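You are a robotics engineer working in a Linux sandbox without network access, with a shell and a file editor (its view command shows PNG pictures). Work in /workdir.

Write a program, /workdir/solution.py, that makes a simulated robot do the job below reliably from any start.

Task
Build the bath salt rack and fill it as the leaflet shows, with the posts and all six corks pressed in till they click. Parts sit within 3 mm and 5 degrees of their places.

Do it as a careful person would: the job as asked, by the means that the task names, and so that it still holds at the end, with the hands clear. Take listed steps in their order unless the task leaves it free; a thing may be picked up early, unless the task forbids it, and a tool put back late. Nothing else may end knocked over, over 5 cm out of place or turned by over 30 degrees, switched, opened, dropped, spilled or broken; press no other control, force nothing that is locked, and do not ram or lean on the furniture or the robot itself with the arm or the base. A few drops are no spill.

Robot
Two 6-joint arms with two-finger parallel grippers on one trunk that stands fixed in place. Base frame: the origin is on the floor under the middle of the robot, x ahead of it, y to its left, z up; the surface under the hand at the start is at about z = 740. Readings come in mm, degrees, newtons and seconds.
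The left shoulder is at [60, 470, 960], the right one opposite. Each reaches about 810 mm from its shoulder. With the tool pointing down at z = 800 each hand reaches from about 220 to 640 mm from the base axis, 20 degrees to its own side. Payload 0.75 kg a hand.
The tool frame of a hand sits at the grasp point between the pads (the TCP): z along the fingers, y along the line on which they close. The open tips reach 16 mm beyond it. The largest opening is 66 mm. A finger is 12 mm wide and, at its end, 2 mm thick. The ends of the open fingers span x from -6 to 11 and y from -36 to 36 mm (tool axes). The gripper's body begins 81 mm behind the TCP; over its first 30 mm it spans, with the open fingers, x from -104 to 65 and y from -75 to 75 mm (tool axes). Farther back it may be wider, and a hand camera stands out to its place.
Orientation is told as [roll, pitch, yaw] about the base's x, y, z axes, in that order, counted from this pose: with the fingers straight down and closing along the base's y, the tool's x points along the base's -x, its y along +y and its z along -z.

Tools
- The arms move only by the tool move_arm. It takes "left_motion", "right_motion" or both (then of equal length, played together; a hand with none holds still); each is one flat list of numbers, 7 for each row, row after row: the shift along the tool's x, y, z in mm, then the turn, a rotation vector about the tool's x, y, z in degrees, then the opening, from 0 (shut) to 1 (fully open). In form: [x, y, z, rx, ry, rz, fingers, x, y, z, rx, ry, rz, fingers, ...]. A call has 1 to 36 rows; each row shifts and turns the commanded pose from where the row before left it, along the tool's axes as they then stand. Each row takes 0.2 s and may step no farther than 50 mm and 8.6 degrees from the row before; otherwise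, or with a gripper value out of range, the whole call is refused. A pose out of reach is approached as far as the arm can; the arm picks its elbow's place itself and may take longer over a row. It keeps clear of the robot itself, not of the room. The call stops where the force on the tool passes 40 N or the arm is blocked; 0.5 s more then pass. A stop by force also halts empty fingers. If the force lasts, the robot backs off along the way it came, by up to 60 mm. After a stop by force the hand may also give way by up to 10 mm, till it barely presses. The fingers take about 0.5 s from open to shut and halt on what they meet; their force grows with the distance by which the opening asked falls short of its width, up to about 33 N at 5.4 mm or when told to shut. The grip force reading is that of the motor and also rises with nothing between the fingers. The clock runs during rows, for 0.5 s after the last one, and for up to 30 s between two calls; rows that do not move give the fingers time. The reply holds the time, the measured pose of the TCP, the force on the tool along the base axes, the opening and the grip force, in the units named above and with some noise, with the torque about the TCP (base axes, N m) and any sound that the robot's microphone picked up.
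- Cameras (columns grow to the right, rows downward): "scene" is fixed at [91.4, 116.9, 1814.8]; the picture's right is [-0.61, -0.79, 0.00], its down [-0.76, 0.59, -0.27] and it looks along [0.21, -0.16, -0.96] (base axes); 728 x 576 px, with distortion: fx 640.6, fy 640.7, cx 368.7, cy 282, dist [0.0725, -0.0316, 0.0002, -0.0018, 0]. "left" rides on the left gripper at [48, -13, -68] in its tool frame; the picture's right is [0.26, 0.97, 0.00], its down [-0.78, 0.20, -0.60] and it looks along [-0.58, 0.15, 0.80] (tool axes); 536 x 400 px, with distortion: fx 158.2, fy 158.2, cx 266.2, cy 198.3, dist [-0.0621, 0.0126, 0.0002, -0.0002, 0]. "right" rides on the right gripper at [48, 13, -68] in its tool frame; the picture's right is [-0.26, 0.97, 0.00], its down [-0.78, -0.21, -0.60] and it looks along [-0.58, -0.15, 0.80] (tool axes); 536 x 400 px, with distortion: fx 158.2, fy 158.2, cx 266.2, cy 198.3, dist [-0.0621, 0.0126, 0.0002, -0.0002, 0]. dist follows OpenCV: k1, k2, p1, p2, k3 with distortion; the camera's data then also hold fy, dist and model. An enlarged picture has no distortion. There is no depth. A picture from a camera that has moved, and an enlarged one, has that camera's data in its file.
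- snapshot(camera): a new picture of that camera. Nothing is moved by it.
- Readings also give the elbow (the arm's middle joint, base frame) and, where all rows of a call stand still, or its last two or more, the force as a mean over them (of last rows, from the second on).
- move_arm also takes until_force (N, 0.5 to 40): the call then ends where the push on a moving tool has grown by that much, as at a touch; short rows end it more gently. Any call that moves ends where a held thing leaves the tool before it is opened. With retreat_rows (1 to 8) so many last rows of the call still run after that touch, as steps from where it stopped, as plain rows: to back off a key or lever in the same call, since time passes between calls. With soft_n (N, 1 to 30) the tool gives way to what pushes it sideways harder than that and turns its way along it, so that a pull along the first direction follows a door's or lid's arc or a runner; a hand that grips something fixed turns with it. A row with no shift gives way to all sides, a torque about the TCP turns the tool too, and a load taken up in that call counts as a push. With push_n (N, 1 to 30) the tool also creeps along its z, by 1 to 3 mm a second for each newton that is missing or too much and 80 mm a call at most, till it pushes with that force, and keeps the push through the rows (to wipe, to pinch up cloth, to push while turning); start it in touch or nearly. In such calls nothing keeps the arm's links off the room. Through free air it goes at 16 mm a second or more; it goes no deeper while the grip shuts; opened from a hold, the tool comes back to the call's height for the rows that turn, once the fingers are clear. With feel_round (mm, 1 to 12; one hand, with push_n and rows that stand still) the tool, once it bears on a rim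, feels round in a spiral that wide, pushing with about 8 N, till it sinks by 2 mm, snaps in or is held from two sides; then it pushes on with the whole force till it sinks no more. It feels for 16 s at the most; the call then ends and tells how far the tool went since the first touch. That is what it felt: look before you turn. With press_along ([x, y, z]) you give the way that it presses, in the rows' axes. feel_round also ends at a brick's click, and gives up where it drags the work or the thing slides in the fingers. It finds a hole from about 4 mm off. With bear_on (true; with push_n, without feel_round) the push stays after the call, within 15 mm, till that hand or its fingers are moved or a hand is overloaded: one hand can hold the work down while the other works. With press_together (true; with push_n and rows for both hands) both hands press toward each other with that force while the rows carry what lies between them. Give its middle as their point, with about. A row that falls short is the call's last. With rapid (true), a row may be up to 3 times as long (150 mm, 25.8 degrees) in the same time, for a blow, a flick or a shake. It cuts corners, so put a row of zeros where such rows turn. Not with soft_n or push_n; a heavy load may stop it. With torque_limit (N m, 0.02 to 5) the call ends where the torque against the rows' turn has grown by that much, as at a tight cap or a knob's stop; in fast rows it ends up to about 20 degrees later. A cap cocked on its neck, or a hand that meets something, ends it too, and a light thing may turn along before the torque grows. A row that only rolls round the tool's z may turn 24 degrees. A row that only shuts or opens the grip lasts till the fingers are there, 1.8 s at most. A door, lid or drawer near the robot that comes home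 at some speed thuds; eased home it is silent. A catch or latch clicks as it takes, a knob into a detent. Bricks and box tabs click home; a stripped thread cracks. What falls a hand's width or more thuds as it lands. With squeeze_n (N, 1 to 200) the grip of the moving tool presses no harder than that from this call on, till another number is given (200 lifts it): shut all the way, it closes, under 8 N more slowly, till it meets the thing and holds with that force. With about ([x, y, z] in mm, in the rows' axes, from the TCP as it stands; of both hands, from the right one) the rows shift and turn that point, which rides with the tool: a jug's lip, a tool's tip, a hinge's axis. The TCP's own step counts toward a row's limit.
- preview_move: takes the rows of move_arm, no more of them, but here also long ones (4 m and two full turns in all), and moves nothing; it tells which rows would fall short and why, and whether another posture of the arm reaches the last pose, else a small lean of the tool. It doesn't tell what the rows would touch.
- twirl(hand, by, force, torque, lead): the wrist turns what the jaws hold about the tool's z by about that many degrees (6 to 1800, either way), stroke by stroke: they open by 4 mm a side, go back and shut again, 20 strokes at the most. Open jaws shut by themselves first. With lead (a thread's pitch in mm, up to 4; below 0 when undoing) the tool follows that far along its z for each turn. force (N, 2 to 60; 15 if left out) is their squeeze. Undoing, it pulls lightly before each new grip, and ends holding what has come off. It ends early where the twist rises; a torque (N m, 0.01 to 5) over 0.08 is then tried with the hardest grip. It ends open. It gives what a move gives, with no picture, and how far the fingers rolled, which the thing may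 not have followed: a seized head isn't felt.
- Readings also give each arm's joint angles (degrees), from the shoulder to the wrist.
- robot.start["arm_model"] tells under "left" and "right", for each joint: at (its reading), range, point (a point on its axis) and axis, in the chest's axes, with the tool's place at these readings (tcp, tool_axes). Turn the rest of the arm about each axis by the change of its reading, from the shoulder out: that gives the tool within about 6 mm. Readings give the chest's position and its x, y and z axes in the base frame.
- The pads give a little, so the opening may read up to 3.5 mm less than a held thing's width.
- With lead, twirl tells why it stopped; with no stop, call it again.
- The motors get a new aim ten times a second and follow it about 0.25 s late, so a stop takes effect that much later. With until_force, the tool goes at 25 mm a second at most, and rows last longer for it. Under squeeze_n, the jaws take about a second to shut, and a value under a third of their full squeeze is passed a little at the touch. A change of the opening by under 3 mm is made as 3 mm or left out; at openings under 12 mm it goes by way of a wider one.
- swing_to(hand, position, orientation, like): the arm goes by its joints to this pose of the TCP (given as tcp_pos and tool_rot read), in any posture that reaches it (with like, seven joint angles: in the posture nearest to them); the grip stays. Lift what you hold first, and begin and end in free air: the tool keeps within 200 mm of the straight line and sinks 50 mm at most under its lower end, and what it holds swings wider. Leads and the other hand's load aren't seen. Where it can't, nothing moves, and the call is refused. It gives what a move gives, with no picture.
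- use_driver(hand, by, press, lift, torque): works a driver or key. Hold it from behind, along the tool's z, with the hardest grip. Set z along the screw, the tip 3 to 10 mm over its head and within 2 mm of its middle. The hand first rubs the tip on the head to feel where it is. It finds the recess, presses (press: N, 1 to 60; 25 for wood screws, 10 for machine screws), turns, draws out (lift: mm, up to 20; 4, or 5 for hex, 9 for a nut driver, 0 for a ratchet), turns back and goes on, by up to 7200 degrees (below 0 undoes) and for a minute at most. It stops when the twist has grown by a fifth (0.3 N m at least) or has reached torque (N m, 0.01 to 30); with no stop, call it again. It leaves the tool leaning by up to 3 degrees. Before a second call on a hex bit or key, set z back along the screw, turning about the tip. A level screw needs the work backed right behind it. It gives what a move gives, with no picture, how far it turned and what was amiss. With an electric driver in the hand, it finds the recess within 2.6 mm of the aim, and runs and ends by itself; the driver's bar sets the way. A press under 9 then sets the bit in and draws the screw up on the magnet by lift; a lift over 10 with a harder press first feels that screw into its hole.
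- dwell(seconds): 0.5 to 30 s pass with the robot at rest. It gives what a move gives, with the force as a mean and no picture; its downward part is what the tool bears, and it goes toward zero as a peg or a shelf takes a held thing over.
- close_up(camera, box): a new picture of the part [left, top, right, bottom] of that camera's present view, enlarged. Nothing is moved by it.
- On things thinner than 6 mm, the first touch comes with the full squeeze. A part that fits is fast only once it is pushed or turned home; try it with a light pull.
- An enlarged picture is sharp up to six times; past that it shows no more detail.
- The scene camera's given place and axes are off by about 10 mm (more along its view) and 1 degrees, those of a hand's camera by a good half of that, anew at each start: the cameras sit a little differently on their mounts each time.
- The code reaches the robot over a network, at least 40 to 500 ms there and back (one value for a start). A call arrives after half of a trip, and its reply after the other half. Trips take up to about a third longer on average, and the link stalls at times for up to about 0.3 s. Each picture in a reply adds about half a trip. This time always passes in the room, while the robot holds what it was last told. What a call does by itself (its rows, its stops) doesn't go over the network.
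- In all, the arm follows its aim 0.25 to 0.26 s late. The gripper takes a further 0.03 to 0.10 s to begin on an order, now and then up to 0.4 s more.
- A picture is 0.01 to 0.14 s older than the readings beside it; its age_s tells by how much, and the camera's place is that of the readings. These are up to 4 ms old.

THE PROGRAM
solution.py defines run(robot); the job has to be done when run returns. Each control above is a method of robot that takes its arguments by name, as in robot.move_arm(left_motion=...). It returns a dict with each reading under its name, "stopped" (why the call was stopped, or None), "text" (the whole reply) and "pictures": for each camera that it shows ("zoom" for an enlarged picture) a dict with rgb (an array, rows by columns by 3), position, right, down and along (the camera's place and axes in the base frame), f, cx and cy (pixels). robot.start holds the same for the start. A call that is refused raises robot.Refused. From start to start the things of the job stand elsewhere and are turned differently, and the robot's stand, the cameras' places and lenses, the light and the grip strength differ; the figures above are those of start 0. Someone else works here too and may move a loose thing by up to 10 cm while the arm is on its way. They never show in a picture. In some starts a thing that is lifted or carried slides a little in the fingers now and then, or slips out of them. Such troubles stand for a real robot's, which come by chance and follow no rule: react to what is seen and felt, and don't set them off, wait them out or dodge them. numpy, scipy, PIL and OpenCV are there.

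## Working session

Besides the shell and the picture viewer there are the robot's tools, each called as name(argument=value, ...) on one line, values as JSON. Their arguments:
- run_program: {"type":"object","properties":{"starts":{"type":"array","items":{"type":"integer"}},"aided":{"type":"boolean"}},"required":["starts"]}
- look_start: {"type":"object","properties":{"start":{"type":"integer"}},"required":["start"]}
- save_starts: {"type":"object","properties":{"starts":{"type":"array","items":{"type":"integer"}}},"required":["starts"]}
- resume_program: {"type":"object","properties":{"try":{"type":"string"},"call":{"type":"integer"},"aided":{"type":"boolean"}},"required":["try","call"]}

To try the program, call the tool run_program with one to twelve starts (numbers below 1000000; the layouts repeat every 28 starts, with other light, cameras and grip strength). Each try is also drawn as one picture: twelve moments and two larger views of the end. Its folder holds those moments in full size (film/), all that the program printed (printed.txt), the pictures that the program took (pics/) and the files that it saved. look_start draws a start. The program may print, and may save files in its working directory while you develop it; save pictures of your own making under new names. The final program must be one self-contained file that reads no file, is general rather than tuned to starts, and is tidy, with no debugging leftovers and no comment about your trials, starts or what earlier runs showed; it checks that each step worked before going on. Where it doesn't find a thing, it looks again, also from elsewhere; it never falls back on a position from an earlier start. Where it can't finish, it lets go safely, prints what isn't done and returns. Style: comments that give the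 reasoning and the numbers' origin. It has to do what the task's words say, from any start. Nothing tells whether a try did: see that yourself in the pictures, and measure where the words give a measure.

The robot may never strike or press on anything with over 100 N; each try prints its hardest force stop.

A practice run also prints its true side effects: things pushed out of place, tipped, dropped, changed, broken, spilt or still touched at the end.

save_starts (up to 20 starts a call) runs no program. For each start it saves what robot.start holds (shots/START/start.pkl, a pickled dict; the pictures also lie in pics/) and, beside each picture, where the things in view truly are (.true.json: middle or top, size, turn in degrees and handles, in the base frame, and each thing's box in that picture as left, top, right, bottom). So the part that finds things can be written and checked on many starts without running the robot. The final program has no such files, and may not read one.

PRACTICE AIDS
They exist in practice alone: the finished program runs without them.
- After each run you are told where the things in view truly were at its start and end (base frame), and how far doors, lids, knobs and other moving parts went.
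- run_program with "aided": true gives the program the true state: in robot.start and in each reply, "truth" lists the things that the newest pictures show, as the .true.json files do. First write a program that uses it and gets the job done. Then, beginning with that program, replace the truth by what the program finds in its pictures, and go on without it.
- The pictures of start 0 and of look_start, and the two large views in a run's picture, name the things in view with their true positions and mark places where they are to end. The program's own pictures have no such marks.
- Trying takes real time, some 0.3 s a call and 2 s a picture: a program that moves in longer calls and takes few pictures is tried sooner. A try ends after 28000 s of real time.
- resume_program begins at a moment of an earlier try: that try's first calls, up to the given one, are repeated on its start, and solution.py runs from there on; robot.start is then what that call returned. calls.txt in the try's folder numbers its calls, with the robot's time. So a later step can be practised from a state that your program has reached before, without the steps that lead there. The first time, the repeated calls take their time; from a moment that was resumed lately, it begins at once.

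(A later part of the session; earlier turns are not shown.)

```bash
cd /workdir && cat src/70_handling.py
```

```text
# ----------------------------------------------------------------------------------------------
# Taking things and putting them in.
# ----------------------------------------------------------------------------------------------
PAD = np.array([PAD_X, 0, 8.0])                 # the point between the pads that a thing's axis goes through
ROOM = {'post': 10, 'tube': 10, 'cork': 6, 'rail': 6}           # beside each open finger; the arm strays by 5 mm
LIFT = {'post': 35, 'tube': 50, 'cork': 35, 'rail': 35}         # takes it well clear of its holder
# Where to try for a hole, round by round, in mm away from the shoulder and to the left of that.
PECKS = [[(0, 0), (0, 1.5), (0, -1.5)], [(0, 0), (1.5, 0), (-1.5, 0)], [(0.5, 2.5), (0.5, -2.5), (-2.8, 0), (2.8, 0)]]
# For a flat end: how far beyond the hole's middle it is aimed, and the force (N) that it is rocked with.
FLAT_ENDS = {'post': (1.5, 1.5), 'cork': (2.8, 2.2)}
ROCKING = (0.5, 1, 1, 0, -1, -1, 0, 1, 1, 0, -1, -1, 0, 0)


def spun(kind, step=15):
    """The turns about its own axis that leave a thing as it is."""
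    return [pose(R=turn(angle * Z)) for angle in range(0, 360, 180 if kind == 'rail' else step)]


def grips_for(kind, any_way=False):
    """Ways to hold a thing, the best first: cost, width, and the tool's pose in the thing's frame.

    A lean of 20 degrees from its axis shows the thing best.  More is needed to reach far or to take
    what lies on its side, and a negative lean has the camera on top.
    """
    grips = []
    for lean in range(-170, 181, 10) if any_way else range(-75, 80, 5):
        cost = 0 if any_way else abs(lean - 20) / 20 if lean >= 0 else 1.5 - lean / 25
        if kind == 'cork':
            # The pads cover the head; drawn back by 3.5 mm they still hold, and keep off what it lies on.
            T = tool_pose((17.5 + 4.5 * np.cos(np.radians(lean))) * Z, 0, lean) @ pose(-PAD)
            grips += [(cost + back / 7, 2 * CORK_R, T @ pose(-back * Z)) for back in (0, 3.5)[:1 + (abs(lean) > 35)]]
        else:
            # Where there is room a tube is held low, so that it may slide a good way without falling.
            width, heights, spin = {'post': (2 * POST_R, [46, 57], 0), 'tube': (2 * TUBE_R, [90, 96, 101], 0),
                                    'rail': (RAIL_SIZE[0], [9], 90)}[kind]
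            grips += [(cost + 0.7 * i, width, tool_pose(height * Z, spin, lean) @ pose(-PAD)) for i, height in enumerate(heights)]
    if any_way and kind == 'cork':              # end to end, for one that lies along a wall
        grips += [(1.5, CORK_LENGTH, tool_pose(12 * Z, 0, 90) @ pose(R=turn(roll * Z)) @ pose(-PAD - 2 * Z))
                  for roll in (90, -90)]
    return sorted(grips, key=lambda grip: grip[0])


class Worker:
    def __init__(self, world):
        self.world = world
        self.attempt, self.failures = None, []      # tool poses: the one being tried, and those that went wrong

    # ---- choosing a grip

    def note_failure(self):
        """Makes the next try at the same spot come from another side, if there is one."""
        if self.attempt is not None:
            self.failures.append(self.attempt)
        self.attempt = None

    def easiest(self, hand, poses, width, rise, thing):
        """Of some tool poses, the one that is easiest to come straight down to, and its cost."""
        poses = [T for T in poses if T[2, 2] < -0.2]
        costs = [hand.awkwardness(T) + max(0, angle_between(T[:3, 2], -Z) - 35) / 40
                 + sum(1.5 for old in self.failures if norm(difference(T, old)) < 22) for T in poses]
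        best = np.inf, None
        for i in np.argsort(costs):
            if costs[i] >= best[0]:
                break
            cost, gap = max(costs[i], hand.awkwardness(shifted(poses[i], rise * Z))), 40.0
            # Brushing what lies right under the tips does no harm, so the lowest test is 3 mm up.
            for up in np.r_[3, 10, np.arange(20, rise + 1, 15)]:
                if gap >= 1.5 and cost < best[0]:
                    gap = min(gap, self.world.clearance(hand, shifted(poses[i], up * Z), width, [thing]) - 0.1 * min(up - 3, 40))
            cost += max(0, 8 - gap) ** 2 / 7
            if gap >= 1.5 and cost < best[0]:
                best = cost, poses[i]
        return best

    def plan(self, hand, thing, seats, any_way=False):
        """The easiest way to move a thing to one of the seats: cost, width, the tool's pose to take it, seat."""
        best, turns = (np.inf, None, None, None), spun(thing.kind)
        for cost, width, grip in grips_for(thing.kind, any_way):
            if cost >= best[0]:
                break
            more, start = self.easiest(hand, [thing.T @ R @ grip for R in turns], width + 2 * ROOM[thing.kind], LIFT[thing.kind] + 15, thing)
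            for seat in seats:
                if cost + more + seat.cost < best[0]:
                    last, _ = self.easiest(hand, [seat.T @ R @ grip for R in turns], width + 8, seat.hover, thing)
                    best = min(best, (cost + more + seat.cost + last, width, start, seat), key=lambda way: way[0])
        trace('plan', thing.name, hand.side, float(best[0]), *([angle_between(-best[2][:3, 2], thing.axis), angle_between(-best[2][:3, 2], Z), heading(best[2][:3, 2]), hand.angles(best[2])] if best[2] is not None else []))
        return best

    # ---- taking

    def check_place(self, hand, thing):
        """Looks whether a thing is where it is thought to be, and measures it there."""
        pictures = self.world.look(hand, thing.on, around(thing, 40))
        tipped = thing.kind == 'cork' and thing.axis[2] < 0.998
        spreads = [[1.5, 1.5, 0.7, 3, 3, 4] if tipped else [1.5, 1.5, 0.3, 0.5, 0.5, 1.0]]
        if thing.kind == 'rail':                # one that has slipped out of the fingers lies askew
            spreads.append([6, 6, 2, 1.5, 4, 4])
        # A brown cork in a shadow shows no more than a third of its edges; where there is none, nothing fits.
        least = 0.3 if thing.kind == 'cork' else 0.45
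        if not any(self.world.refine(pictures, thing, spread, axes=np.eye(3), least=least) for spread in spreads):
            raise Lost(thing)

    def take(self, hand, thing, width, T, lift):
        """Grips a thing with the tool at T, or where the thing turns out to need it, and lifts it."""
        grip = inverse(T) @ thing.T
        pad = apply(inverse(grip), PAD)

        def aim():
            # A round thing's fit may spin it about its axis, which the hand must not follow.
            R = thing.T[:3, :3] @ grip[:3, :3].T if thing.kind == 'rail' else turn_between(T[:3, :3] @ grip[:3, 2], thing.axis) @ T[:3, :3]
            return pose(thing.T[:3, 3] - R @ grip[:3, 3], R)

        opening = width + 2 * ROOM[thing.kind]
        hand.opening, self.attempt = opening, T
        self.world.travel(hand, shifted(T, (lift + 10) * Z))
        self.check_place(hand, thing)
        hand.settle(shifted(aim(), 18 * Z), PAD, 2.5)
        # The pads give by 1 to 2 mm.  A cork that shows its full width was tipped and is wedged aslant.
        for most in (width - 0.9 if thing.kind == 'cork' else width + 1.5, width + 1.5):
            hand.settle(aim(), PAD)
            self.check_place(hand, thing)
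            trace('  off by', apply(inverse(hand.T) @ aim(), PAD) - PAD)
            if norm(apply(aim(), PAD) - apply(hand.T, PAD)) > 2.5:
                hand.settle(aim(), PAD)
            hand.open_to(0)
            trace('  width', hand.width)
            if width - 4 < hand.width < most:
                break
            hand.open_to(opening)
        else:
            raise Lost(thing)
        hand.held, hand.grip, hand.span, hand.target = thing, inverse(hand.T) @ thing.T, width, None
        if thing.on.kind != 'foot':
            hand.origin = Seat(thing.on, inverse(thing.on.T) @ thing.T, {'post': [POST_LOW], 'tube': [26]}.get(thing.kind, []))
        # The pads square the thing up and draw it into their middle.
        axis = hand.grip[:3, 2]
        square = Y * np.sign(axis[1]) if abs(grip[1, 2]) > 0.7 else axis * (1, 0, 1)
        hand.grip = turned_about(turn_between(axis, square), PAD) @ hand.grip
        hand.grip[1, 3] -= apply(hand.grip, pad)[1]
        self.world.unsettle(thing.on, 0.5, 0.2)
        thing.on = None
        hand.update()
        hand.rise(lift, 30)

    # ---- putting in

    def watch(self, hand, seat, wide=False, touched=False):
        """Measures the seat, and the load in the fingers, which may have slid there, or swung if it was touched."""
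        world, thing = self.world, hand.held
        pictures = world.look(hand, seat.base, np.r_[around(thing, 12), apply(seat.T, lattice([(-20, 20)] * 3, 40))], wide)
        record('watch', self, pictures, hand, seat, wide, touched)
        # It can slide along its axis, and swing about the line between the pads; a cork may also roll.
        along = thing.axis if abs(hand.grip[1, 2]) < 0.7 else hand.T[:3, 2]
        axes, pivot = np.c_[np.cross(hand.T[:3, 1], along), hand.T[:3, 1], along], apply(hand.T, PAD)
        spread = [1.0, 0.4, 1.5, 0.8, {'cork': 5.0, 'post': 2.0}.get(thing.kind, 1.0) * (1 + touched), 0.5]
        slides = (0, -3.5, 3.5, -7, 7) + ((10.5, 14, 17.5) if touched else (-10.5, -14, -17.5))
        turns = [(0, swing) for swing in (0, 6, -6, 12, -12, 20, -20)] + [(roll, 0) for roll in (6, -6, 12, -12) if thing.kind == 'cork']
        for some, least in ((turns[:1], 0.62), (turns, 0.4)):
            starts = [np.array([0, 0, slide, roll, swing, 0]) for roll, swing in some for slide in slides][1:]
            if world.refine(pictures, thing, spread, pivot, axes, starts, least):
                break
        else:
            raise Trouble(f'the {thing.name} is not seen in the fingers')
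        hand.grip = inverse(hand.T) @ thing.T
        if seat.tube:
            world.refine(pictures[-1:], seat.tube, [0.3, 0.3, 0.2, 0.7, 0.7, 0.01], seat.tube.at(0, 0, 20))
        trace('  at', self.offset(hand, seat), thing.axis * 57.3, 'grip', apply(inverse(hand.grip), PAD))

    @staticmethod
    def offset(hand, seat):
        return (hand.held.T - seat.T)[:3, 3]

    @staticmethod
    def over(hand, seat, like, up, aside=(0, 0, 0)):
        """The tool pose nearest to like that holds the load square, that far above its seat."""
        home = seat.T
        R = turn_between(like[:3, :3] @ hand.grip[:3, 2], home[:3, 2]) @ like[:3, :3]
        if hand.held.kind == 'rail':
            R = turn(wrap(heading(home[:, 0]) - heading(R @ hand.grip[:3, 0]), 180) * Z) @ R
        return pose(home[:3, 3] + up * Z + aside - R @ hand.grip[:3, 3], R)

    def approach(self, hand, seat):
        """Brings the load to just above its seat's first mouth.  Returns the tool's pose for the seat."""
        thing, tip = hand.held, hand.grip[:3, 3]
        poses = [seat.T @ R @ inverse(hand.grip) for R in spun(thing.kind, 5)]
        like = self.easiest(hand, poses, hand.span + 6, seat.hover, thing)[1]
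        if like is None:
            raise Stuck(f'the {thing.name} is held so that it does not reach its place')
        self.attempt = like
        if thing.kind == 'rail':
            # Right under the hand the rail would hide the foot.
            beside = [self.over(hand, seat, like, seat.hover + 5, x * seat.T[:3, 0]) for x in (-65, -45, 45, 65)]
            self.world.travel(hand, max(beside, key=lambda T: self.world.in_view(hand, T, seat.base) * (
                hand.awkwardness(T) < np.inf and self.world.clearance(hand, T, hand.span, load=True) > 10)))
            self.watch(hand, seat, wide=True)
            hand.glide(self.over(hand, seat, like, seat.hover - 5))
        else:
            self.world.travel(hand, self.over(hand, seat, like, seat.hover))
            self.watch(hand, seat, wide=True)
            hand.settle(self.over(hand, seat, like, seat.hover - 11), tip, 3.0)
            self.watch(hand, seat)
        return like

    def enter(self, hand, seat, like, mouth, pivot=None):
        """Pecks with the load's end round the hole, whose mouth is that far above the seat, till it drops in.

        The arm can't be aimed better than to a millimetre or two, and the holes leave less than one.
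        A flat end is leaned toward the arm, so that its low edge dips in and leads the rest.  Where it
        sticks on the rim it is rocked sideways by force: the waist is too soft to rub it over by position.
        A tube that is already through the rail swings about it, at the pivot's height.
        """
        kind, lean = hand.held.kind, 0
        out = unit((seat.T[:3, 3] - hand.link.shoulder) * (1, 1, 0))
        side, (beyond, sway) = np.cross(Z, out), FLAT_ENDS.get(kind, (0, 0))

        def at(up, aside, lean, twist=0.0):
            T = self.over(hand, seat, like, mouth + up, aside if pivot is None else 0 * X)
            if pivot is None:
                return turned_about(turn(twist * Z - lean * side), apply(T, hand.grip[:3, 3])) @ T
            return turned_about(turn_between(-Z, aside - (pivot - mouth) * Z), apply(seat.T, pivot * Z)) @ T

        def depth():
            return mouth - self.offset(hand, seat)[2]

        def note(tag):
            offset = self.offset(hand, seat)
            trace('  enter', kind, lean, round_, i, tag, offset @ out, offset @ side, -depth())

        if sway:
            lean = next((angle for angle in (14, 11) for T in [at(-2, 0 * X, angle)]
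                         if hand.awkwardness(T) < np.inf and self.world.clearance(hand, T, hand.span) > 2), 8)
        for round_, pecks in enumerate(PECKS):
            if round_:
                # The pecks may have moved the work or the load, so both are measured again.
                self.world.unsettle(seat.base, 1.0, 0.4)
                hand.glide(self.over(hand, seat, like, mouth + max(0, -depth()) + 7), 25, free=False)
                self.watch(hand, seat, touched=True)
            tip, drift = hand.grip[:3, 3], np.zeros(3)
            for i, (a, b) in enumerate(pecks):
                aside, twist = (a + beyond) * out + b * side, (kind == 'rail') * 0.6 * (0, 1, -1, 0)[i]
                hand.settle(at(4 + lean / 10, aside + drift, lean, twist), tip)
                hand.stroke([at(up, aside + drift, lean, twist) for up in (2, 0, -1.5, -2, -2)], tip, np.outer((0, 0, 2, 3, 3), -Z))
                note('peck')
                if depth() < -4:                # it is not held where it is thought to be
                    break
                drift += 0.4 * np.clip(aside - self.offset(hand, seat), -3, 3) * (1, 1, 0)
                if lean and depth() < 3:
                    hand.stroke([at(-2, aside - 0.2 * k * out, lean) for k in range(len(ROCKING))], tip,
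                                np.outer(ROCKING, sway * side) - 2 * Z)
                    note('rock')
                if lean and depth() > 1.8:
                    here, down = self.offset(hand, seat) * (1, 1, 0), max(3.5, depth()) + 1.5
                    hand.stroke([at(-down, here * (1 - share / 2), lean * (1 - share)) for share in np.r_[1:7, 6] / 6], tip, [-3 * Z] * 7)
                    note('right')
                # The arm gives by 1.5 mm more than it reads, and the load's length is known no better than that.
                if depth() > (4.8 if lean else 2.5) and norm(self.offset(hand, seat)[:2]) < 7:
                    return True
        return False

    def sink(self, hand, seat, like, to):
        """Lets the load down till it is that far above its seat."""
        hand.glide(self.over(hand, seat, like, to), 20, free=False)
        trace('  sunk', self.offset(hand, seat), hand.force)

    def press(self, hand, T, point, most):
        """Bears down with a point of the tool, harder and harder, till a click or till it has sunk that far."""
        spot, lean = apply(T, point), np.zeros(3)
        for force in range(4, 35, 3):
            sunk = apply(hand.T, point) - spot
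            if 'snap' in hand.heard or -sunk[2] > most:
                break
            lean -= 0.6 * sunk * (1, 1, 0) * (force > 4)
            hand.bear(shifted(T, sunk[2] * Z + lean), point, force)
            trace('  press', force, apply(hand.T, point) - spot, hand.force, hand.width)
        hand.relax()

    def send_home(self, hand, seat, like, press):
        """The last bit of the way.  If the arm stops here the load stays, since drawing it out could lift the rack."""
        try:
            self.sink(hand, seat, like, min(2, self.offset(hand, seat)[2]) if press else 0)
            if press:
                self.press(hand, self.over(hand, seat, like, 0), hand.grip[:3, 3], 3)
            elif self.offset(hand, seat)[2] > 0.5:
                hand.bear(self.over(hand, seat, like, 0), hand.grip[:3, 3], 2)
                hand.relax()
        except Trouble as trouble:
            print(f'While lowering the {hand.held.name}: {trouble}.')

    def put(self, hand, seat, press=False):
        """Puts the load in or on a seat, presses it till it clicks if asked, and lets go."""
        thing, hand.heard, hand.target = hand.held, '', seat
        like = self.approach(hand, seat)
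        try:
            for i, mouth in enumerate(seat.mouths):
                if i:
                    self.sink(hand, seat, like, mouth + 5)
                if not self.enter(hand, seat, like, mouth, seat.mouths[0] - 5 if i else None):
                    raise Trouble(f'the {thing.name} does not find its hole')
            self.send_home(hand, seat, like, press)
            # A post that missed its hole has slid up in the fingers, and would fall over if it were let go.
            if press and thing.kind == 'post' and 'snap' not in hand.heard:
                self.watch(hand, seat, touched=True)
                if self.offset(hand, seat)[2] > POST_LOW / 2:
                    raise Trouble('the post stands beside its hole')
        except Trouble:
            self.world.unsettle(seat.base, 2.0, 1.0)
            hand.rise(seat.hover - self.offset(hand, seat)[2], 30)
            raise
        hand.held, thing.T, thing.on, seat.part = None, seat.T, seat.base, thing
        seat.clicked = 'snap' in hand.heard
        self.world.unsettle(seat.base, 1.5, 0.6)
        hand.open_to(hand.span + 8)
        hand.rise(45)

    def set_down(self, hand, seat):
        """Lowers the load onto a flat seat without looking, and lets go."""
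        poses = [seat.T @ R @ inverse(hand.grip) for R in spun(hand.held.kind, 5)]
        T = min(poses, key=lambda T: (hand.awkwardness(T), -hand.spare_reach(T)))
        self.world.travel(hand, shifted(T, 50 * Z))
        hand.glide(T, 25, free=False)
        hand.bear(T, hand.grip[:3, 3], 2)
        hand.held = None
        hand.open_to(hand.span + 8)
        hand.rise(60)

    # ---- making sure

    def stands_proud(self, hand, seat):
        """Measures a part in or on its seat from where the hand is, and returns by how much it is too high."""
        thing = seat.part
        thing.T, thing.on = seat.T, None
        try:
            pictures = self.world.look(hand, seat.base, around(thing, 30), wide=thing.kind == 'rail')
        finally:
            thing.T, thing.on = seat.T, seat.base
        spread = {'rail': [0.4, 0.4, 2.5, 2.5, 1.0, 0.2], 'cork': [0.8, 0.8, 2.5, 3.0, 3.0, 0.01]}.get(thing.kind, [0.6, 0.6, 2.5, 1.0, 1.0, 0.01])
        leans = [(0, 0)] + {'cork': [(10, 0), (-10, 0), (0, 10), (0, -10)], 'rail': [(3, 0), (-3, 0)]}.get(thing.kind, [])
        starts = [np.array([0, 0, up, *lean, 0]) for up in (4, 8, 11, 18)[:3 + (thing.kind == 'rail')] for lean in leans]
        if not self.world.refine(pictures, thing, spread, thing.at(0, 0, 0), starts=starts):
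            if not seat.tube or mouth_is_open(pictures[-1], seat.tube):
                raise Lost(thing)
            thing.T = shifted(seat.T, PLUG_LENGTH / 2 * Z)
        ends = [(0, y * (thing.kind == 'rail'), 0) for y in POST_Y]
        proud = float(np.max(apply(thing.T, ends)[:, 2] - apply(seat.T, ends)[:, 2]))
        trace('PROUD', thing.name, proud, seat.clicked, thing.axis * 57.3)
        return proud

    def press_top(self, hand, seat):
        """Presses a part home with the fingertips: on a cork's top, a post's shoulder or the rail's high end."""
        thing, hand.heard = seat.part, ''
        spots = {'cork': [(0, 0, CORK_LENGTH)], 'post': [(0, 0, POST_HIGH)], 'rail': [(0, y, RAIL_SIZE[2]) for y in (108, -108)]}
        spot = max(apply(thing.T, spots[thing.kind]), key=lambda point: point[2])
        tip, width = np.array([TIP_X[1], 0, TIP_Z]), (2 * PEG_R + 12) * (thing.kind == 'post')
        poses = [tool_pose(spot, azimuth, tilt) @ pose(-tip) for tilt in range(5, 65, 5) for azimuth in range(-90, 91, 15)]
        T = self.easiest(hand, poses, width, 30, thing)[1]
        if T is None:
            raise Trouble(f'the {thing.name} is out of reach')
        hand.opening = width
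        self.world.travel(hand, shifted(T, 30 * Z))
        hand.settle(shifted(T, 4 * Z), tip)
        hand.open_to(0)
        hand.glide(shifted(T, -Z), 15, free=False)
        self.press(hand, T, tip, 7 + (thing.T - seat.T)[2, 3] + 10 * (thing.kind == 'rail'))
        seat.clicked |= 'snap' in hand.heard
        self.world.unsettle(seat.base, 1.5, 0.6)
        if width:
            hand.open_to(width)
        hand.rise(45)
        hand.open_to(40)

    # ---- sliding the foot

    def slide(self, goal, make_way):
        """Pinches the wall between two recesses of the foot and draws it over the table to the goal."""
        world, foot, options = self.world, self.world.the('foot'), []
        for hand in world.hands:
            for y in np.convolve(TUBE_Y, (0.5, 0.5), 'valid'):
                for spin in (0, 180):
                    for lean in range(0, 45, 5):
                        # The tips' lower corners go 5.5 mm down into the recesses, which are 8 deep.
                        tips = (0, y, FOOT_SIZE[2] - 5.5 + 4.9 * np.sin(np.radians(lean)))
                        grip = tool_pose(tips, spin, lean) @ pose((-PAD_X, 0, -TIP_Z))
                        cost = max(hand.awkwardness(shifted(T @ grip, up * Z)) for T in (foot.T, goal) for up in (0, 40))
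                        options.append((cost + abs(y) / 72 + abs(lean - 10) / 15, hand, grip))
        for cost, hand, grip in sorted(options, key=lambda option: option[0]):
            if cost == np.inf:
                raise Trouble('the foot is out of reach')
            if min(world.clearance(hand, foot.T @ grip, 28, [foot]), world.clearance(hand, goal @ grip, 28, world.family(foot))) > 5:
                break
        make_way(hand)
        hand.opening, tips = 27, (PAD_X, 0, TIP_Z)
        world.travel(hand, shifted(foot.T @ grip, 45 * Z))
        for up in (12, 0):
            if not world.locate(hand, [hand.picture()], foot):
                raise Lost(foot)
            hand.settle(shifted(foot.T @ grip, up * Z), tips, 1.5)
        hand.open_to(0)
        trace('slide', hand.side, cost, hand.width)
        if 7 < hand.width < 14:
            grip, aim = inverse(foot.T) @ hand.T, goal
            hand.glide(aim @ grip, free=False)
            # The soft arm lags behind its aim by the foot's drag, so the aim is moved on by what is missing.
            for _ in range(4):
                miss = difference(goal, hand.T @ inverse(grip)) * (1, 1, 0, 0, 0, 1)
                trace('  miss', miss)
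                if norm(miss[:2]) < 3 and abs(miss[5]) < 1.5:
                    break
                aim = nudged(aim, 0.6 * miss)
                hand.tremble(hand.angles(aim @ grip))
            now = hand.T @ inverse(grip)
            world.put(foot, flat_pose(now[0, 3], now[1, 3], heading(now[:, 0])))
            hand.relax()
        hand.open_to(24)
        hand.rise(60)
        world.unsettle(foot, 3, 2)
        if not world.locate(hand, [hand.picture()], foot):
            raise Lost(foot)
```

```bash
cd /workdir && cat src/80_job.py
```

```text
# ----------------------------------------------------------------------------------------------
# The job, step by step as on the leaflet.
# ----------------------------------------------------------------------------------------------
# Heights above the foot's underside at which the parts' lower ends rest.
POST_SEAT, RAIL_SEAT, TUBE_SEAT = 8.8, 75.0, 12.3
FOOT_OUTLINE = lattice([(-FOOT_SIZE[0] / 2, FOOT_SIZE[0] / 2), (-FOOT_SIZE[1] / 2, FOOT_SIZE[1] / 2), (5, 5)], 8)


class Job:
    def __init__(self, robot):
        self.world = World(robot)
        self.scout, self.worker = Scout(self.world), Worker(self.world)
        self.seats = {}                         # by the name of what belongs there
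        self.foot_is_set = False

    # ---- when something goes wrong

    def persist(self, step, *arguments):
        """Runs a step until it works, eight times at the most, sorting out what went wrong in between."""
        trouble = None
        for _ in range(8):
            try:
                if trouble:
                    self.recover(trouble)
                return step(*arguments)
            except Trouble as error:
                trouble = error
                self.worker.note_failure()
                trace('TROUBLE', error)
                checkpoint(self, 'trouble')
        raise trouble

    def recover(self, trouble):
        world, lost = self.world, [trouble.thing] if isinstance(trouble, Lost) else []
        for hand in world.hands:
            if hand.held:
                hand.open_to(0)
                if abs(hand.width - hand.span) > 6:
                    lost += self.note_drop(hand)
            if world.clearance(hand, hand.T, hand.width) < 15 and not hand.held:
                hand.open_to(min(hand.width + 6, FULL_OPENING))
                hand.rise(50)
            if hand.held and isinstance(trouble, Stuck):
                self.put_away(hand)
        for thing in lost:
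            self.find_again(thing)

    def note_drop(self, hand):
        """What slips out right over its seat is looked for there first, else where it came from.  Returns it if so."""
        thing, seat, hand.held = hand.held, hand.target, None
        trace('DROPPED', thing.name)
        if seat in self.seats.values() and norm((thing.T - seat.T)[:2, 3]) < 8:
            thing.T, thing.on, seat.part = seat.T, seat.base, thing
            return []
        thing.T, thing.on = hand.origin.T, hand.origin.base
        return [thing]

    def find_again(self, thing):
        if thing.kind in ON_TABLE:
            self.foot_is_set &= thing.kind != 'foot'
            self.scout.find_big(thing.kind)
            return
        for seat in self.seats.values():
            if seat.part is thing:
                seat.part, seat.clicked = None, False
        if thing.kind == 'cork':
            thing.on = self.world.the('cork board')
            self.scout.find_corks()
        else:
            self.scout.find_big(thing.on.kind)

    def put_away(self, hand):
        """Puts a load back where it came from."""
        thing = hand.held
        self.worker.put(hand, hand.origin)
        thing.sure = thing.kind != 'cork'

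    # ---- corks that lie badly

    def make_sure_of(self, cork):
        if not cork.sure and not self.scout.examine(cork):
            raise Lost(cork)

    def lay_aside(self, cork):
        """Moves a cork to a free spot: upright if one grip can do that, else lying so that the next one can."""
        world, hand, board = self.world, self.world.right, self.world.the('cork board')
        spot = self.scout.free_spot()
        out = heading(apply(board.T, spot) - hand.link.shoulder) - heading(board.T[:, 0])
        seats = [Seat(board, pose(spot))]
        for swing in (0, 45, -45, 90, -90):     # of the plug's way from straight out
            R = turn((out + swing) * Z) @ turn(-90 * Y)
            seats.append(Seat(board, pose(spot + CORK_R * Z - 17.5 * R[:, 2], R), cost=3 + abs(swing) / 90))
        if cork.axis[2] < 0.95 and norm((cork.middle - apply(board.T, spot))[:2]) > 90:
            # Where there is no room to turn it, it is carried as it lies.
            R = board.T[:3, :3].T @ cork.T[:3, :3]
            seats.append(Seat(board, pose(spot - 17.5 * R[:, 2] * (1, 1, 0) - apply(pose(R=R), cork.shape.fixed[:, 0])[:, 2].min() * Z, R), cost=6))
        _, width, T, seat = self.worker.plan(hand, cork, seats, any_way=True)
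        if seat is None:
            return False
        self.worker.take(hand, cork, width, T, LIFT['cork'])
        hand.origin = seat
        self.put_away(hand)
        cork.sure = seat is seats[0]
        return True

    # ---- step 1: the foot

    def strain(self, T):
        """With the foot at T, the longest way that an arm has to reach: the right one to posts, the left to tubes.

        Posts are held lower, which costs 15 mm.  Past 700 mm the arm nears its end, and each mm counts thrice.
        """
        way = max(norm((apply(T, (0, y, 0)) - hand.link.shoulder)[:2]) + more
                  for hand, ys, more in ((self.world.right, POST_Y, 15), (self.world.left, TUBE_Y, 0)) for y in ys)
        return way + 2 * max(0, way - 700)

    def way_gaps(self, goal, things):
        """For each thing, its least gap to the foot at each of nine points on its straight way to the goal."""
        start = self.world.the('foot').T
        way = [apply(nudged(start, share * difference(goal, start)), FOOT_OUTLINE) for share in np.linspace(0, 1, 9)]
        return np.array([[thing.shape.distance(apply(inverse(thing.T), points + up * Z)).min() for points in way]
                         for thing in things for up in [8 * (thing.kind == 'cork')]]).reshape(-1, 9)

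    def place_for_foot(self):
        """Where both arms reach all of the rack best: square to the table's edge and a little way in from it.

        It stays where it is unless that saves 20 mm of reach, which is ample up to 650 mm.
        """
        world, foot = self.world, self.world.the('foot')
        boards = [world.the('cork board'), world.the('tube board')]
        edge = boards[0].T @ world.edge
        middle = np.mean(apply(inverse(edge), [board.middle for board in boards])[:, 1])
        yaw = heading(foot.T[:, 0]) - heading(edge[:, 0])

        def cost(goal):
            gaps = self.way_gaps(goal, boards)
            scrapes = np.maximum(0, np.minimum(gaps[:, 0] - 1, 6) - gaps.min(axis=1)).sum()
            skew = abs(wrap(heading(goal[:, 0]) - heading(edge[:, 0]), 180))
            gap, rim = gaps[:, -1].min(), world.on_table(apply(goal, FOOT_OUTLINE)).min()
            return (max(650, self.strain(goal)) + 0.6 * skew + 3 * max(0, 16 - gap) + 6 * max(0, 10 - gap)
                    + max(0, 15 - rim) + 15 * scrapes)

        goals = [edge @ pose((FOOT_SIZE[0] / 2 + x, middle + y, 0), turn((yaw - wrap(yaw, 180)) * Z))
                 for x in (8, 15, 35, 55) for y in sorted(range(-40, 41, 4), key=abs)]
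        goal = min(goals, key=cost)
        return goal if cost(goal) < cost(foot.T) - 20 else foot.T

    def set_foot(self):
        """Clears the corks out of the rack's way and draws the foot to where it is best built on."""
        world, foot, passed_over = self.world, self.world.the('foot'), []
        for _ in range(10):
            goal, corks = self.place_for_foot(), [cork for cork in self.scout.loose_corks() if cork not in passed_over]
            gaps = self.way_gaps(goal, corks)
            # Next to the finished rack there would be no room to lean the hand over a lying cork.
            crowding = [cork for cork, gap in zip(corks, gaps) if gap.min() < 8 or gap[-1] < (18 if cork.axis[2] > 0.95 else 90)]
            trace('FOOT', foot.T[:2, 3], heading(foot.T[:, 0]), goal[:2, 3], self.strain(foot.T), self.strain(goal), gaps.min(axis=1), gaps[:, -1], len(crowding))
            if not crowding and goal is foot.T:
                break
            if world.right.held:
                self.put_away(world.right)
            elif not crowding:
                self.worker.slide(goal, self.scout.make_way)
                if passed_over:
                    passed_over = []
                    self.scout.find_corks()
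            elif not crowding[0].sure:
                self.make_sure_of(crowding[0])
            elif not self.lay_aside(crowding[0]):
                passed_over.append(crowding[0])
        self.foot_is_set = True

    # ---- steps 2 to 6

    def plan_rack(self):
        foot = self.world.the('foot')
        for y, name in zip(POST_Y, ('left post', 'right post')):
            self.seats[name] = Seat(foot, pose((0, y, POST_SEAT)), [POST_LOW])
        self.seats['rail'] = Seat(foot, pose((0, 0, RAIL_SEAT)), [POST_LENGTH - POST_HIGH])
        for y, colour in zip(TUBE_Y, HUES):
            tube = next(thing for thing in self.world.things if thing.name == colour + ' tube')
            self.seats[tube.name] = Seat(foot, pose((0, y, TUBE_SEAT)), [RAIL_SEAT + RAIL_SIZE[2] - TUBE_SEAT, FOOT_SIZE[2] - TUBE_SEAT])
            self.seats['cork of the ' + tube.name] = Seat(foot, None, [PLUG_LENGTH], tube)

    def fetch(self, hand, name):
        """Takes the part for a seat; of several alike, the easiest."""
        world, seat = self.world, self.seats[name]
        if seat.tube:
            return self.fetch_cork(hand, seat)
        parts = [thing for thing in world.things if thing.name in (name, name.split()[-1]) and thing.on is not seat.base]
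        for part in sorted(parts, key=lambda thing: thing.T[0, 3]):
            _, width, T, found = self.worker.plan(hand, part, [seat])
            if found:
                self.scout.make_way(hand)
                return self.worker.take(hand, part, width, T, LIFT[part.kind])
        raise Trouble(f'there is no way to take the {name}')

    def fetch_cork(self, hand, seat):
        """Lying corks go first, since the far tubes need the hand to lean as much as they do."""
        if not self.scout.loose_corks():
            self.scout.find_corks()
        for turned in range(3):
            corks = sorted(self.scout.loose_corks(), key=lambda cork: (cork.axis[2] > 0.9, -cork.T[1, 3]))
            for cork in corks:
                self.make_sure_of(cork)
                cost, width, T, _ = self.worker.plan(hand, cork, [seat])
                if cost < 7 + 2 * turned:
                    self.scout.make_way(hand)
                    return self.worker.take(hand, cork, width, T, LIFT['cork'])
            if not any(self.lay_aside(cork) for cork in corks):
                break
        raise Trouble('there is no cork to be had')

    def install(self, name):
        """Brings one part into its seat from whatever state it is in, and sees that it is home."""
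        seat = self.seats[name]
        hand = self.world.left if name.endswith('tube') and not seat.tube else self.world.right
        clicks = bool(seat.tube) or name.endswith('post')
        if not self.foot_is_set and self.seats['rail'].part is None:
            self.set_foot()
        if seat.part is None:
            if not hand.held:
                self.fetch(hand, name)
            self.scout.make_way(hand)
            self.worker.put(hand, seat, clicks)
        else:
            self.scout.face(hand, seat.part.middle, 200, -30 * hand.sign, 35)
        for presses in range(4):
            proud = 0 if seat.clicked else self.worker.stands_proud(hand, seat)
            # A cork may be just 1 mm short of its click, which a picture can't tell.  So without a click
            # a part counts as home only after it has twice borne the hardest push.
            if seat.clicked or (proud < 0.8 and presses > 1 if clicks else proud < 2.5):
                seat.part.T, seat.done = seat.T, True
                return
            if seat.part.kind == 'tube' or proud > seat.mouths[0] - 2:
                self.take_back(hand, seat)
                break
            if presses < 3:
                self.worker.press_top(hand, seat)
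        raise Trouble(f'the {name} is not home')

    def take_back(self, hand, seat):
        """Takes a part up again that stands beside or on its hole, where pressing would be of no use."""
        _, width, T, found = self.worker.plan(hand, seat.part, [seat])
        if found:
            self.worker.take(hand, seat.part, width, T, seat.hover - (seat.part.T - seat.T)[2, 3])
            seat.part = None

    def build(self):
        world, scout = self.world, self.scout
        self.persist(scout.prepare)
        self.persist(lambda: scout.name_tubes(scout.find_big('tube board')))
        self.persist(scout.find_big, 'cork board')
        self.persist(scout.find_big, 'foot')
        self.persist(scout.compare_arms)
        self.persist(scout.find_edge)
        self.persist(scout.find_corks)
        self.plan_rack()
        checkpoint(self, 'surveyed')
        self.assemble()

    def assemble(self):
        world, scout = self.world, self.scout
        if not self.foot_is_set:
            self.persist(self.set_foot)
        tubes = [colour + ' tube' for colour in HUES]
        corks = ['cork of the ' + tube for tube in tubes]
        # Within a step the far end comes first, so that the hand never works across what is in.
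        for names, hand in ((['left post', 'right post'], world.right), (['rail'], world.right),
                            (tubes[:3], world.left), (tubes[3:], world.left), (corks, world.right)):
            if names is corks and not any(self.seats[name].part for name in corks) and not hand.held:
                self.persist(scout.find_corks)  # taking the rail may have set one rolling
            for name in sorted(names, key=lambda name: hand.sign * self.seats[name].T[1, 3]):
                if not self.seats[name].done:
                    checkpoint(self, name)
                    self.persist(self.install, name)
                    trace('DONE', name)

    def let_go(self, hand):
        """Frees a hand of its load, which goes back where it came from or else onto that board's bare plate."""
        for _ in range(2):
            try:
                return self.put_away(hand) if hand.held else None
            except Trouble as trouble:
                print(f'While putting a part back: {trouble}.')
        if hand.held:
            board = self.world.the('tube board' if hand.held.kind == 'tube' else 'cork board')
            self.worker.set_down(hand, Seat(board, pose({'tube': (0, 40, PLATE), 'rail': RAIL_ON_BOARD}.get(hand.held.kind, (27, -110, PLATE)))))

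    def finish(self):
        for hand in self.world.hands:
            try:
                self.let_go(hand)
                self.scout.park(hand)
            except Trouble as trouble:
                print(f'While clearing the hands: {trouble}.')
        missing = [name for name, seat in self.seats.items() if not seat.done]
        print('Not done: ' + (', '.join(missing) or 'the whole rack') if missing or not self.seats else 'The rack is built and filled.')


def run(robot):
    job = Job(robot)
    try:
        job.build()
    except Trouble as trouble:
        print(f'Stopped: {trouble}.')
    job.finish()
```

```bash
cd /workdir && cp -r src /tmp/src_bak_$(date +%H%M) && cat dev/debug.py | head -60; cat exp/full.py; cat exp/inject.py | head -60; python3 dev/final.py; awk 'length>120 {print FILENAME": "FNR": "length}' solution.py | wc -l
```

```text
import os,pickle
np.set_printoptions(suppress=True,linewidth=220,precision=1)
LOG=open('log.txt','w'); NSHOW=[0]; CALLS=[0]
def trace(*a): print(f'[{CALLS[0]}]',*[round(x,2) if isinstance(x,float) else x for x in a],file=LOG,flush=True)
def show(pic,things,others,tag):
    s=1.5;im=cv2.resize(pic.rgb[...,::-1].astype(np.uint8),None,fx=s,fy=s,interpolation=cv2.INTER_CUBIC)
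    e=Edges(pic,things,others) if things else None
    if e and e.count:
        o,st=e.nearest(1.5)
        for p,a,b in zip(e.pixels,o,st):
            cv2.circle(im,tuple(int(v) for v in ((p+.5)*s-.5)*4),4,(0,255,0) if b>.25 and abs(a)<1 else (255,80,0),-1,cv2.LINE_AA,2)
    os.makedirs('v',exist_ok=True);NSHOW[0]+=1
    cv2.imwrite(f'v/{CALLS[0]:04d}_{NSHOW[0]%100:02d}_{tag.replace(" ","")}.jpg',im,[cv2.IMWRITE_JPEG_QUALITY,85])
class Spy:
    def __init__(s,r): s.r=r;s.start=r.start;s.Refused=r.Refused;s.truth=r.start.get('truth')
    def __getattr__(s,n):
        def f(**k):
            CALLS[0]+=1;x=getattr(s.r,n)(**k)
            if 'truth' in x: s.truth=x['truth']
            t=[l for l in x['text'].splitlines() if not l.startswith(('left_','right_','chest','time','stops so','taken')) and 'times; it has' not in l and 'joints allow a turn' not in l]
            if t: trace('      ROBOT:',' | '.join(t))
            return x
        return f
import sys,types
def _reg():
    m=sys.modules.setdefault(Hand.__module__,types.ModuleType(Hand.__module__))
    for k,v in list(globals().items()):
        if isinstance(v,type) and not hasattr(m,k): setattr(m,k,v)
class _P(pickle.Pickler):
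    def persistent_id(s,o):
        if isinstance(o,Spy): return 'robot'
        if isinstance(o,type) and globals().get(o.__name__) is o: return o.__name__
def checkpoint(W,tag=''):
    os.makedirs('cp',exist_ok=True);trace('CHECKPOINT',tag)
    with open(f'cp/{CALLS[0]}.pkl','wb') as f: _P(f).dump(W)
def _pic_get(p): return dict(jpg=cv2.imencode('.jpg',p.rgb.astype(np.uint8),[cv2.IMWRITE_JPEG_QUALITY,97,cv2.IMWRITE_JPEG_SAMPLING_FACTOR,cv2.IMWRITE_JPEG_SAMPLING_FACTOR_444])[1],blind=cv2.imencode('.png',(p.blind*255).astype(np.uint8))[1],T=p.T,focal=p.focal,centre=p.centre,dist=p.dist)
def _pic_set(p,d):
    if 'jpg' not in d: p.__dict__.update(d);p.whole=p.dist.any();return
    T=d['T'];p.__init__(dict(rgb=cv2.imdecode(d['jpg'],1),f=d['focal'][0],fy=d['focal'][1],cx=d['centre'][0],cy=d['centre'][1],dist=d['dist'],right=T[:3,0],down=T[:3,1],along=T[:3,2],position=T[:3,3]))
    p.blind=cv2.imdecode(d['blind'],0).astype(np.float32)/255
Picture.__getstate__=_pic_get;Picture.__setstate__=_pic_set
Clues.__getstate__=lambda c:dict(picture=c.picture,wood=c.wood)
def record(tag,*objs):
    os.makedirs('rec',exist_ok=True)
    with open(f'rec/{CALLS[0]:04d}_{tag}.pkl','wb') as f: _P(f).dump(objs)
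def unrecord(f):
    class U(pickle.Unpickler):
        def persistent_load(s,i): return None if i=='robot' else globals()[i]
    return U(open(f,'rb')).load()
def restore(robot,run,n):
    class U(pickle.Unpickler):
        def persistent_load(s,i): return robot if i=='robot' else globals()[i]
    CALLS[0]=n
    return U(open(f'/workdir/runs/{run}/cp/{n}.pkl','rb')).load()
def body(robot): _run(robot)
def body(robot):
    rng=np.random.default_rng(int(abs(robot.start['left_tcp_pos'][0]*10+robot.start['right_tcp_pos'][1]*1000)))
    drops={'rail':1,'tube':int(rng.integers(1,7)),'cork':int(rng.integers(2,7)),'post':int(rng.integers(1,7))}
    shifts={'post':int(rng.integers(1,5)),'tube':int(rng.integers(1,12)),'cork':int(rng.integers(1,12))}
    trace('FAULTS',drops,shifts)
    rise,approach,take=Hand.rise,Worker.approach,Worker.take
    armed=[False]
    def take2(w,hand,thing,*a):
        drops[thing.kind]-=1;armed[0]=drops[thing.kind]==0
        return take(w,hand,thing,*a)
    def rise2(h,by,speed=50.0):
        if armed[0] and h.held:
            armed[0]=False;rise(h,min(by,33),speed);h.open_to(h.span+8);h.open_to(0)
            robot.snapshot(camera='scene')
            trace('INJECTED DROP',h.held.name,h.width,[t for t in tru(robot,h.held.kind) if norm(np.array(t[0][:2])-h.T[:2,3])<120])
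            raise Trouble('injected: left the tool')
        return rise(h,by,speed)
    def approach2(w,hand,seat):
        k=hand.held.kind
        if k in shifts and seat.base.kind=='foot':
            shifts[k]-=1
            if shifts[k]==0:
                f=seat.base;d=np.r_[rng.uniform(-15,15),rng.uniform(-45,45),0,0,0,rng.uniform(-6,6)]
                w.world.put(f,nudged(f.T,d));trace('INJECTED SHIFT',k,d)
        return approach(w,hand,seat)
    Hand.rise,Worker.approach,Worker.take=rise2,approach2,take2
    _run(robot)
unused local lay_aside world
unused local build world
unused attribute force
2299 lines; longer than 125: 25 max 148
43
```

```bash
cd /workdir && awk 'length>120 {print FNR": "$0}' solution.py
```

```text
251:                    .drum(POST_HIGH, POST_LENGTH - 4, PEG_R, caps=()).drum(POST_LENGTH - 4, POST_LENGTH, 2.0, PEG_R, caps=(1,)),
541:         score = cv2.filter2D(wood - table, -1, inner / inner.sum() - ring / ring.sum(), borderType=cv2.BORDER_CONSTANT) / 2
561:     slope = min(np.arange(-0.2, 0.2, 0.005), key=lambda b: np.mean(np.minimum(np.abs(x - b * y - np.median(x - b * y)), 6)))
605:         points = [[tube.at(0, 0, TUBE_LENGTH) + radius * toward(near + a) for radius in np.arange(8, 14.1, 0.5)] for a in azimuths]
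629:         glare = ramp(red - yellow, 0.1, 0.16) * ramp(red, -0.13, -0.07) * (1 - ramp(red, 0.04, 0.1)) * ramp(light, -0.6, -0.4)
650:                                    first_hit([t for t in things if t.kind in ('cork', 'post', 'tube')], picture.eye, rays, 1.5))]
658:         mask = cv2.morphologyEx(((self.head > 0.2) & (picture.blind < 0.1)).astype(np.uint8), cv2.MORPH_OPEN, np.ones((3, 3)))
678:         seen = picture.shows(pixels) & (picture.sample(self.depth, pixels) > np.linalg.norm(points - picture.eye, axis=-1) - 3)
679:         likeness = np.where(skin[:, 2] > PLUG_LENGTH - 0.01, picture.sample(self.head, pixels), picture.sample(self.plug, pixels))
715:         good, seen = np.sum([clue.score(cork.shape, cork.T[:3, :3], cork.T[None, :3, 3]) for clue in clues], axis=0)[:, 0]
789:     return np.min([np.linalg.norm(np.maximum(g, 0), axis=1) + np.minimum(g.max(axis=1), 0) for g in (beam, base)], axis=0)
845:         low, high = np.array([TIP_X[0], 0]) + s * np.array([-21, 5]), np.array([TIP_X[1], 2.1]) + s * np.array([11.5, 24.4])
897:         self.update(pose(reply[self.side + '_tcp_pos'], turn(yaw * Z) @ turn(pitch * Y) @ turn(roll * X) @ FINGERS_DOWN))
978:                                            orientation=reply[self.side + '_tool_rot'], like=reply[self.side + '_joint angles']))
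1109:         tips = np.concatenate([finger_points([(0, 0, 24), (16, 14, -20), (-18, 0, -25)], self.width, s) for s in (1, -1)])
1320:         self.elbow_room = np.where(free, CELL * cv2.distanceTransform(free.astype(np.uint8), cv2.DIST_L2, 5) - 8, -np.inf)
1352:                 need = min([25.0] + [gap - 1 + 0.25 * norm(at[:2, 3] - end[:2, 3]) for gap, end in zip(ends, (start, T))])
1396:         self.wood = np.array([0.2, 0.35, 5.2])  # the boards' tint and log brightness, till the right camera has seen them
1479:             tints.append(np.median(picture.sample(picture.tint, pixels)[seen].sum(axis=1)) if seen.sum() > 12 else np.nan)
1539:                          if size > 2.5 and all(norm(near - old) > 9 for old in tried + mistaken) and near[2] < TABLE_Z + 70
1580:                 bare = (from_above(picture, TABLE_Z)[1] > 0.9) | (np.linalg.norm((GRID - cork.middle)[..., :2], axis=-1) < 28)
1633:             grips += [(cost + 0.7 * i, width, tool_pose(height * Z, spin, lean) @ pose(-PAD)) for i, height in enumerate(heights)]
1666:                     gap = min(gap, self.world.clearance(hand, shifted(poses[i], up * Z), width, [thing]) - 0.1 * min(up - 3, 40))
1678:             more, start = self.easiest(hand, [thing.T @ R @ grip for R in turns], width + 2 * ROOM[thing.kind], LIFT[thing.kind] + 15, thing)
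1706:             R = thing.T[:3, :3] @ grip[:3, :3].T if thing.kind == 'rail' else turn_between(T[:3, :3] @ grip[:3, 2], thing.axis) @ T[:3, :3]
1728:             hand.origin = Seat(thing.on, inverse(thing.on.T) @ thing.T, {'post': [POST_LOW], 'tube': [26]}.get(thing.kind, []))
1744:         pictures = world.look(hand, seat.base, np.r_[around(thing, 12), apply(seat.T, lattice([(-20, 20)] * 3, 40))], wide)
1750:         turns = [(0, swing) for swing in (0, 6, -6, 12, -12, 20, -20)] + [(roll, 0) for roll in (6, -6, 12, -12) if thing.kind == 'cork']
1830:                 hand.stroke([at(up, aside + drift, lean, twist) for up in (2, 0, -1.5, -2, -2)], tip, np.outer((0, 0, 2, 3, 3), -Z))
1839:                     hand.stroke([at(-down, here * (1 - share / 2), lean * (1 - share)) for share in np.r_[1:7, 6] / 6], tip, [-3 * Z] * 7)
1919:         spread = {'rail': [0.4, 0.4, 2.5, 2.5, 1.0, 0.2], 'cork': [0.8, 0.8, 2.5, 3.0, 3.0, 0.01]}.get(thing.kind, [0.6, 0.6, 2.5, 1.0, 1.0, 0.01])
1920:         leans = [(0, 0)] + {'cork': [(10, 0), (-10, 0), (0, 10), (0, -10)], 'rail': [(3, 0), (-3, 0)]}.get(thing.kind, [])
1921:         starts = [np.array([0, 0, up, *lean, 0]) for up in (4, 8, 11, 18)[:3 + (thing.kind == 'rail')] for lean in leans]
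1933:         spots = {'cork': [(0, 0, CORK_LENGTH)], 'post': [(0, 0, POST_HIGH)], 'rail': [(0, y, RAIL_SIZE[2]) for y in (108, -108)]}
1936:         poses = [tool_pose(spot, azimuth, tilt) @ pose(-tip) for tilt in range(5, 65, 5) for azimuth in range(-90, 91, 15)]
1965:                         cost = max(hand.awkwardness(shifted(T @ grip, up * Z)) for T in (foot.T, goal) for up in (0, 40))
1970:             if min(world.clearance(hand, foot.T @ grip, 28, [foot]), world.clearance(hand, goal @ grip, 28, world.family(foot))) > 5:
2092:             seats.append(Seat(board, pose(spot - 17.5 * R[:, 2] * (1, 1, 0) - apply(pose(R=R), cork.shape.fixed[:, 0])[:, 2].min() * Z, R), cost=6))
2151:             crowding = [cork for cork, gap in zip(corks, gaps) if gap.min() < 8 or gap[-1] < (18 if cork.axis[2] > 0.95 else 90)]
2176:             self.seats[tube.name] = Seat(foot, pose((0, y, TUBE_SEAT)), [RAIL_SEAT + RAIL_SIZE[2] - TUBE_SEAT, FOOT_SIZE[2] - TUBE_SEAT])
2184:         parts = [thing for thing in world.things if thing.name in (name, name.split()[-1]) and thing.on is not seat.base]
2279:             self.worker.set_down(hand, Seat(board, pose({'tube': (0, 40, PLATE), 'rail': RAIL_ON_BOARD}.get(hand.held.kind, (27, -110, PLATE)))))
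2289:         print('Not done: ' + (', '.join(missing) or 'the whole rack') if missing or not self.seats else 'The rack is built and filled.')
```

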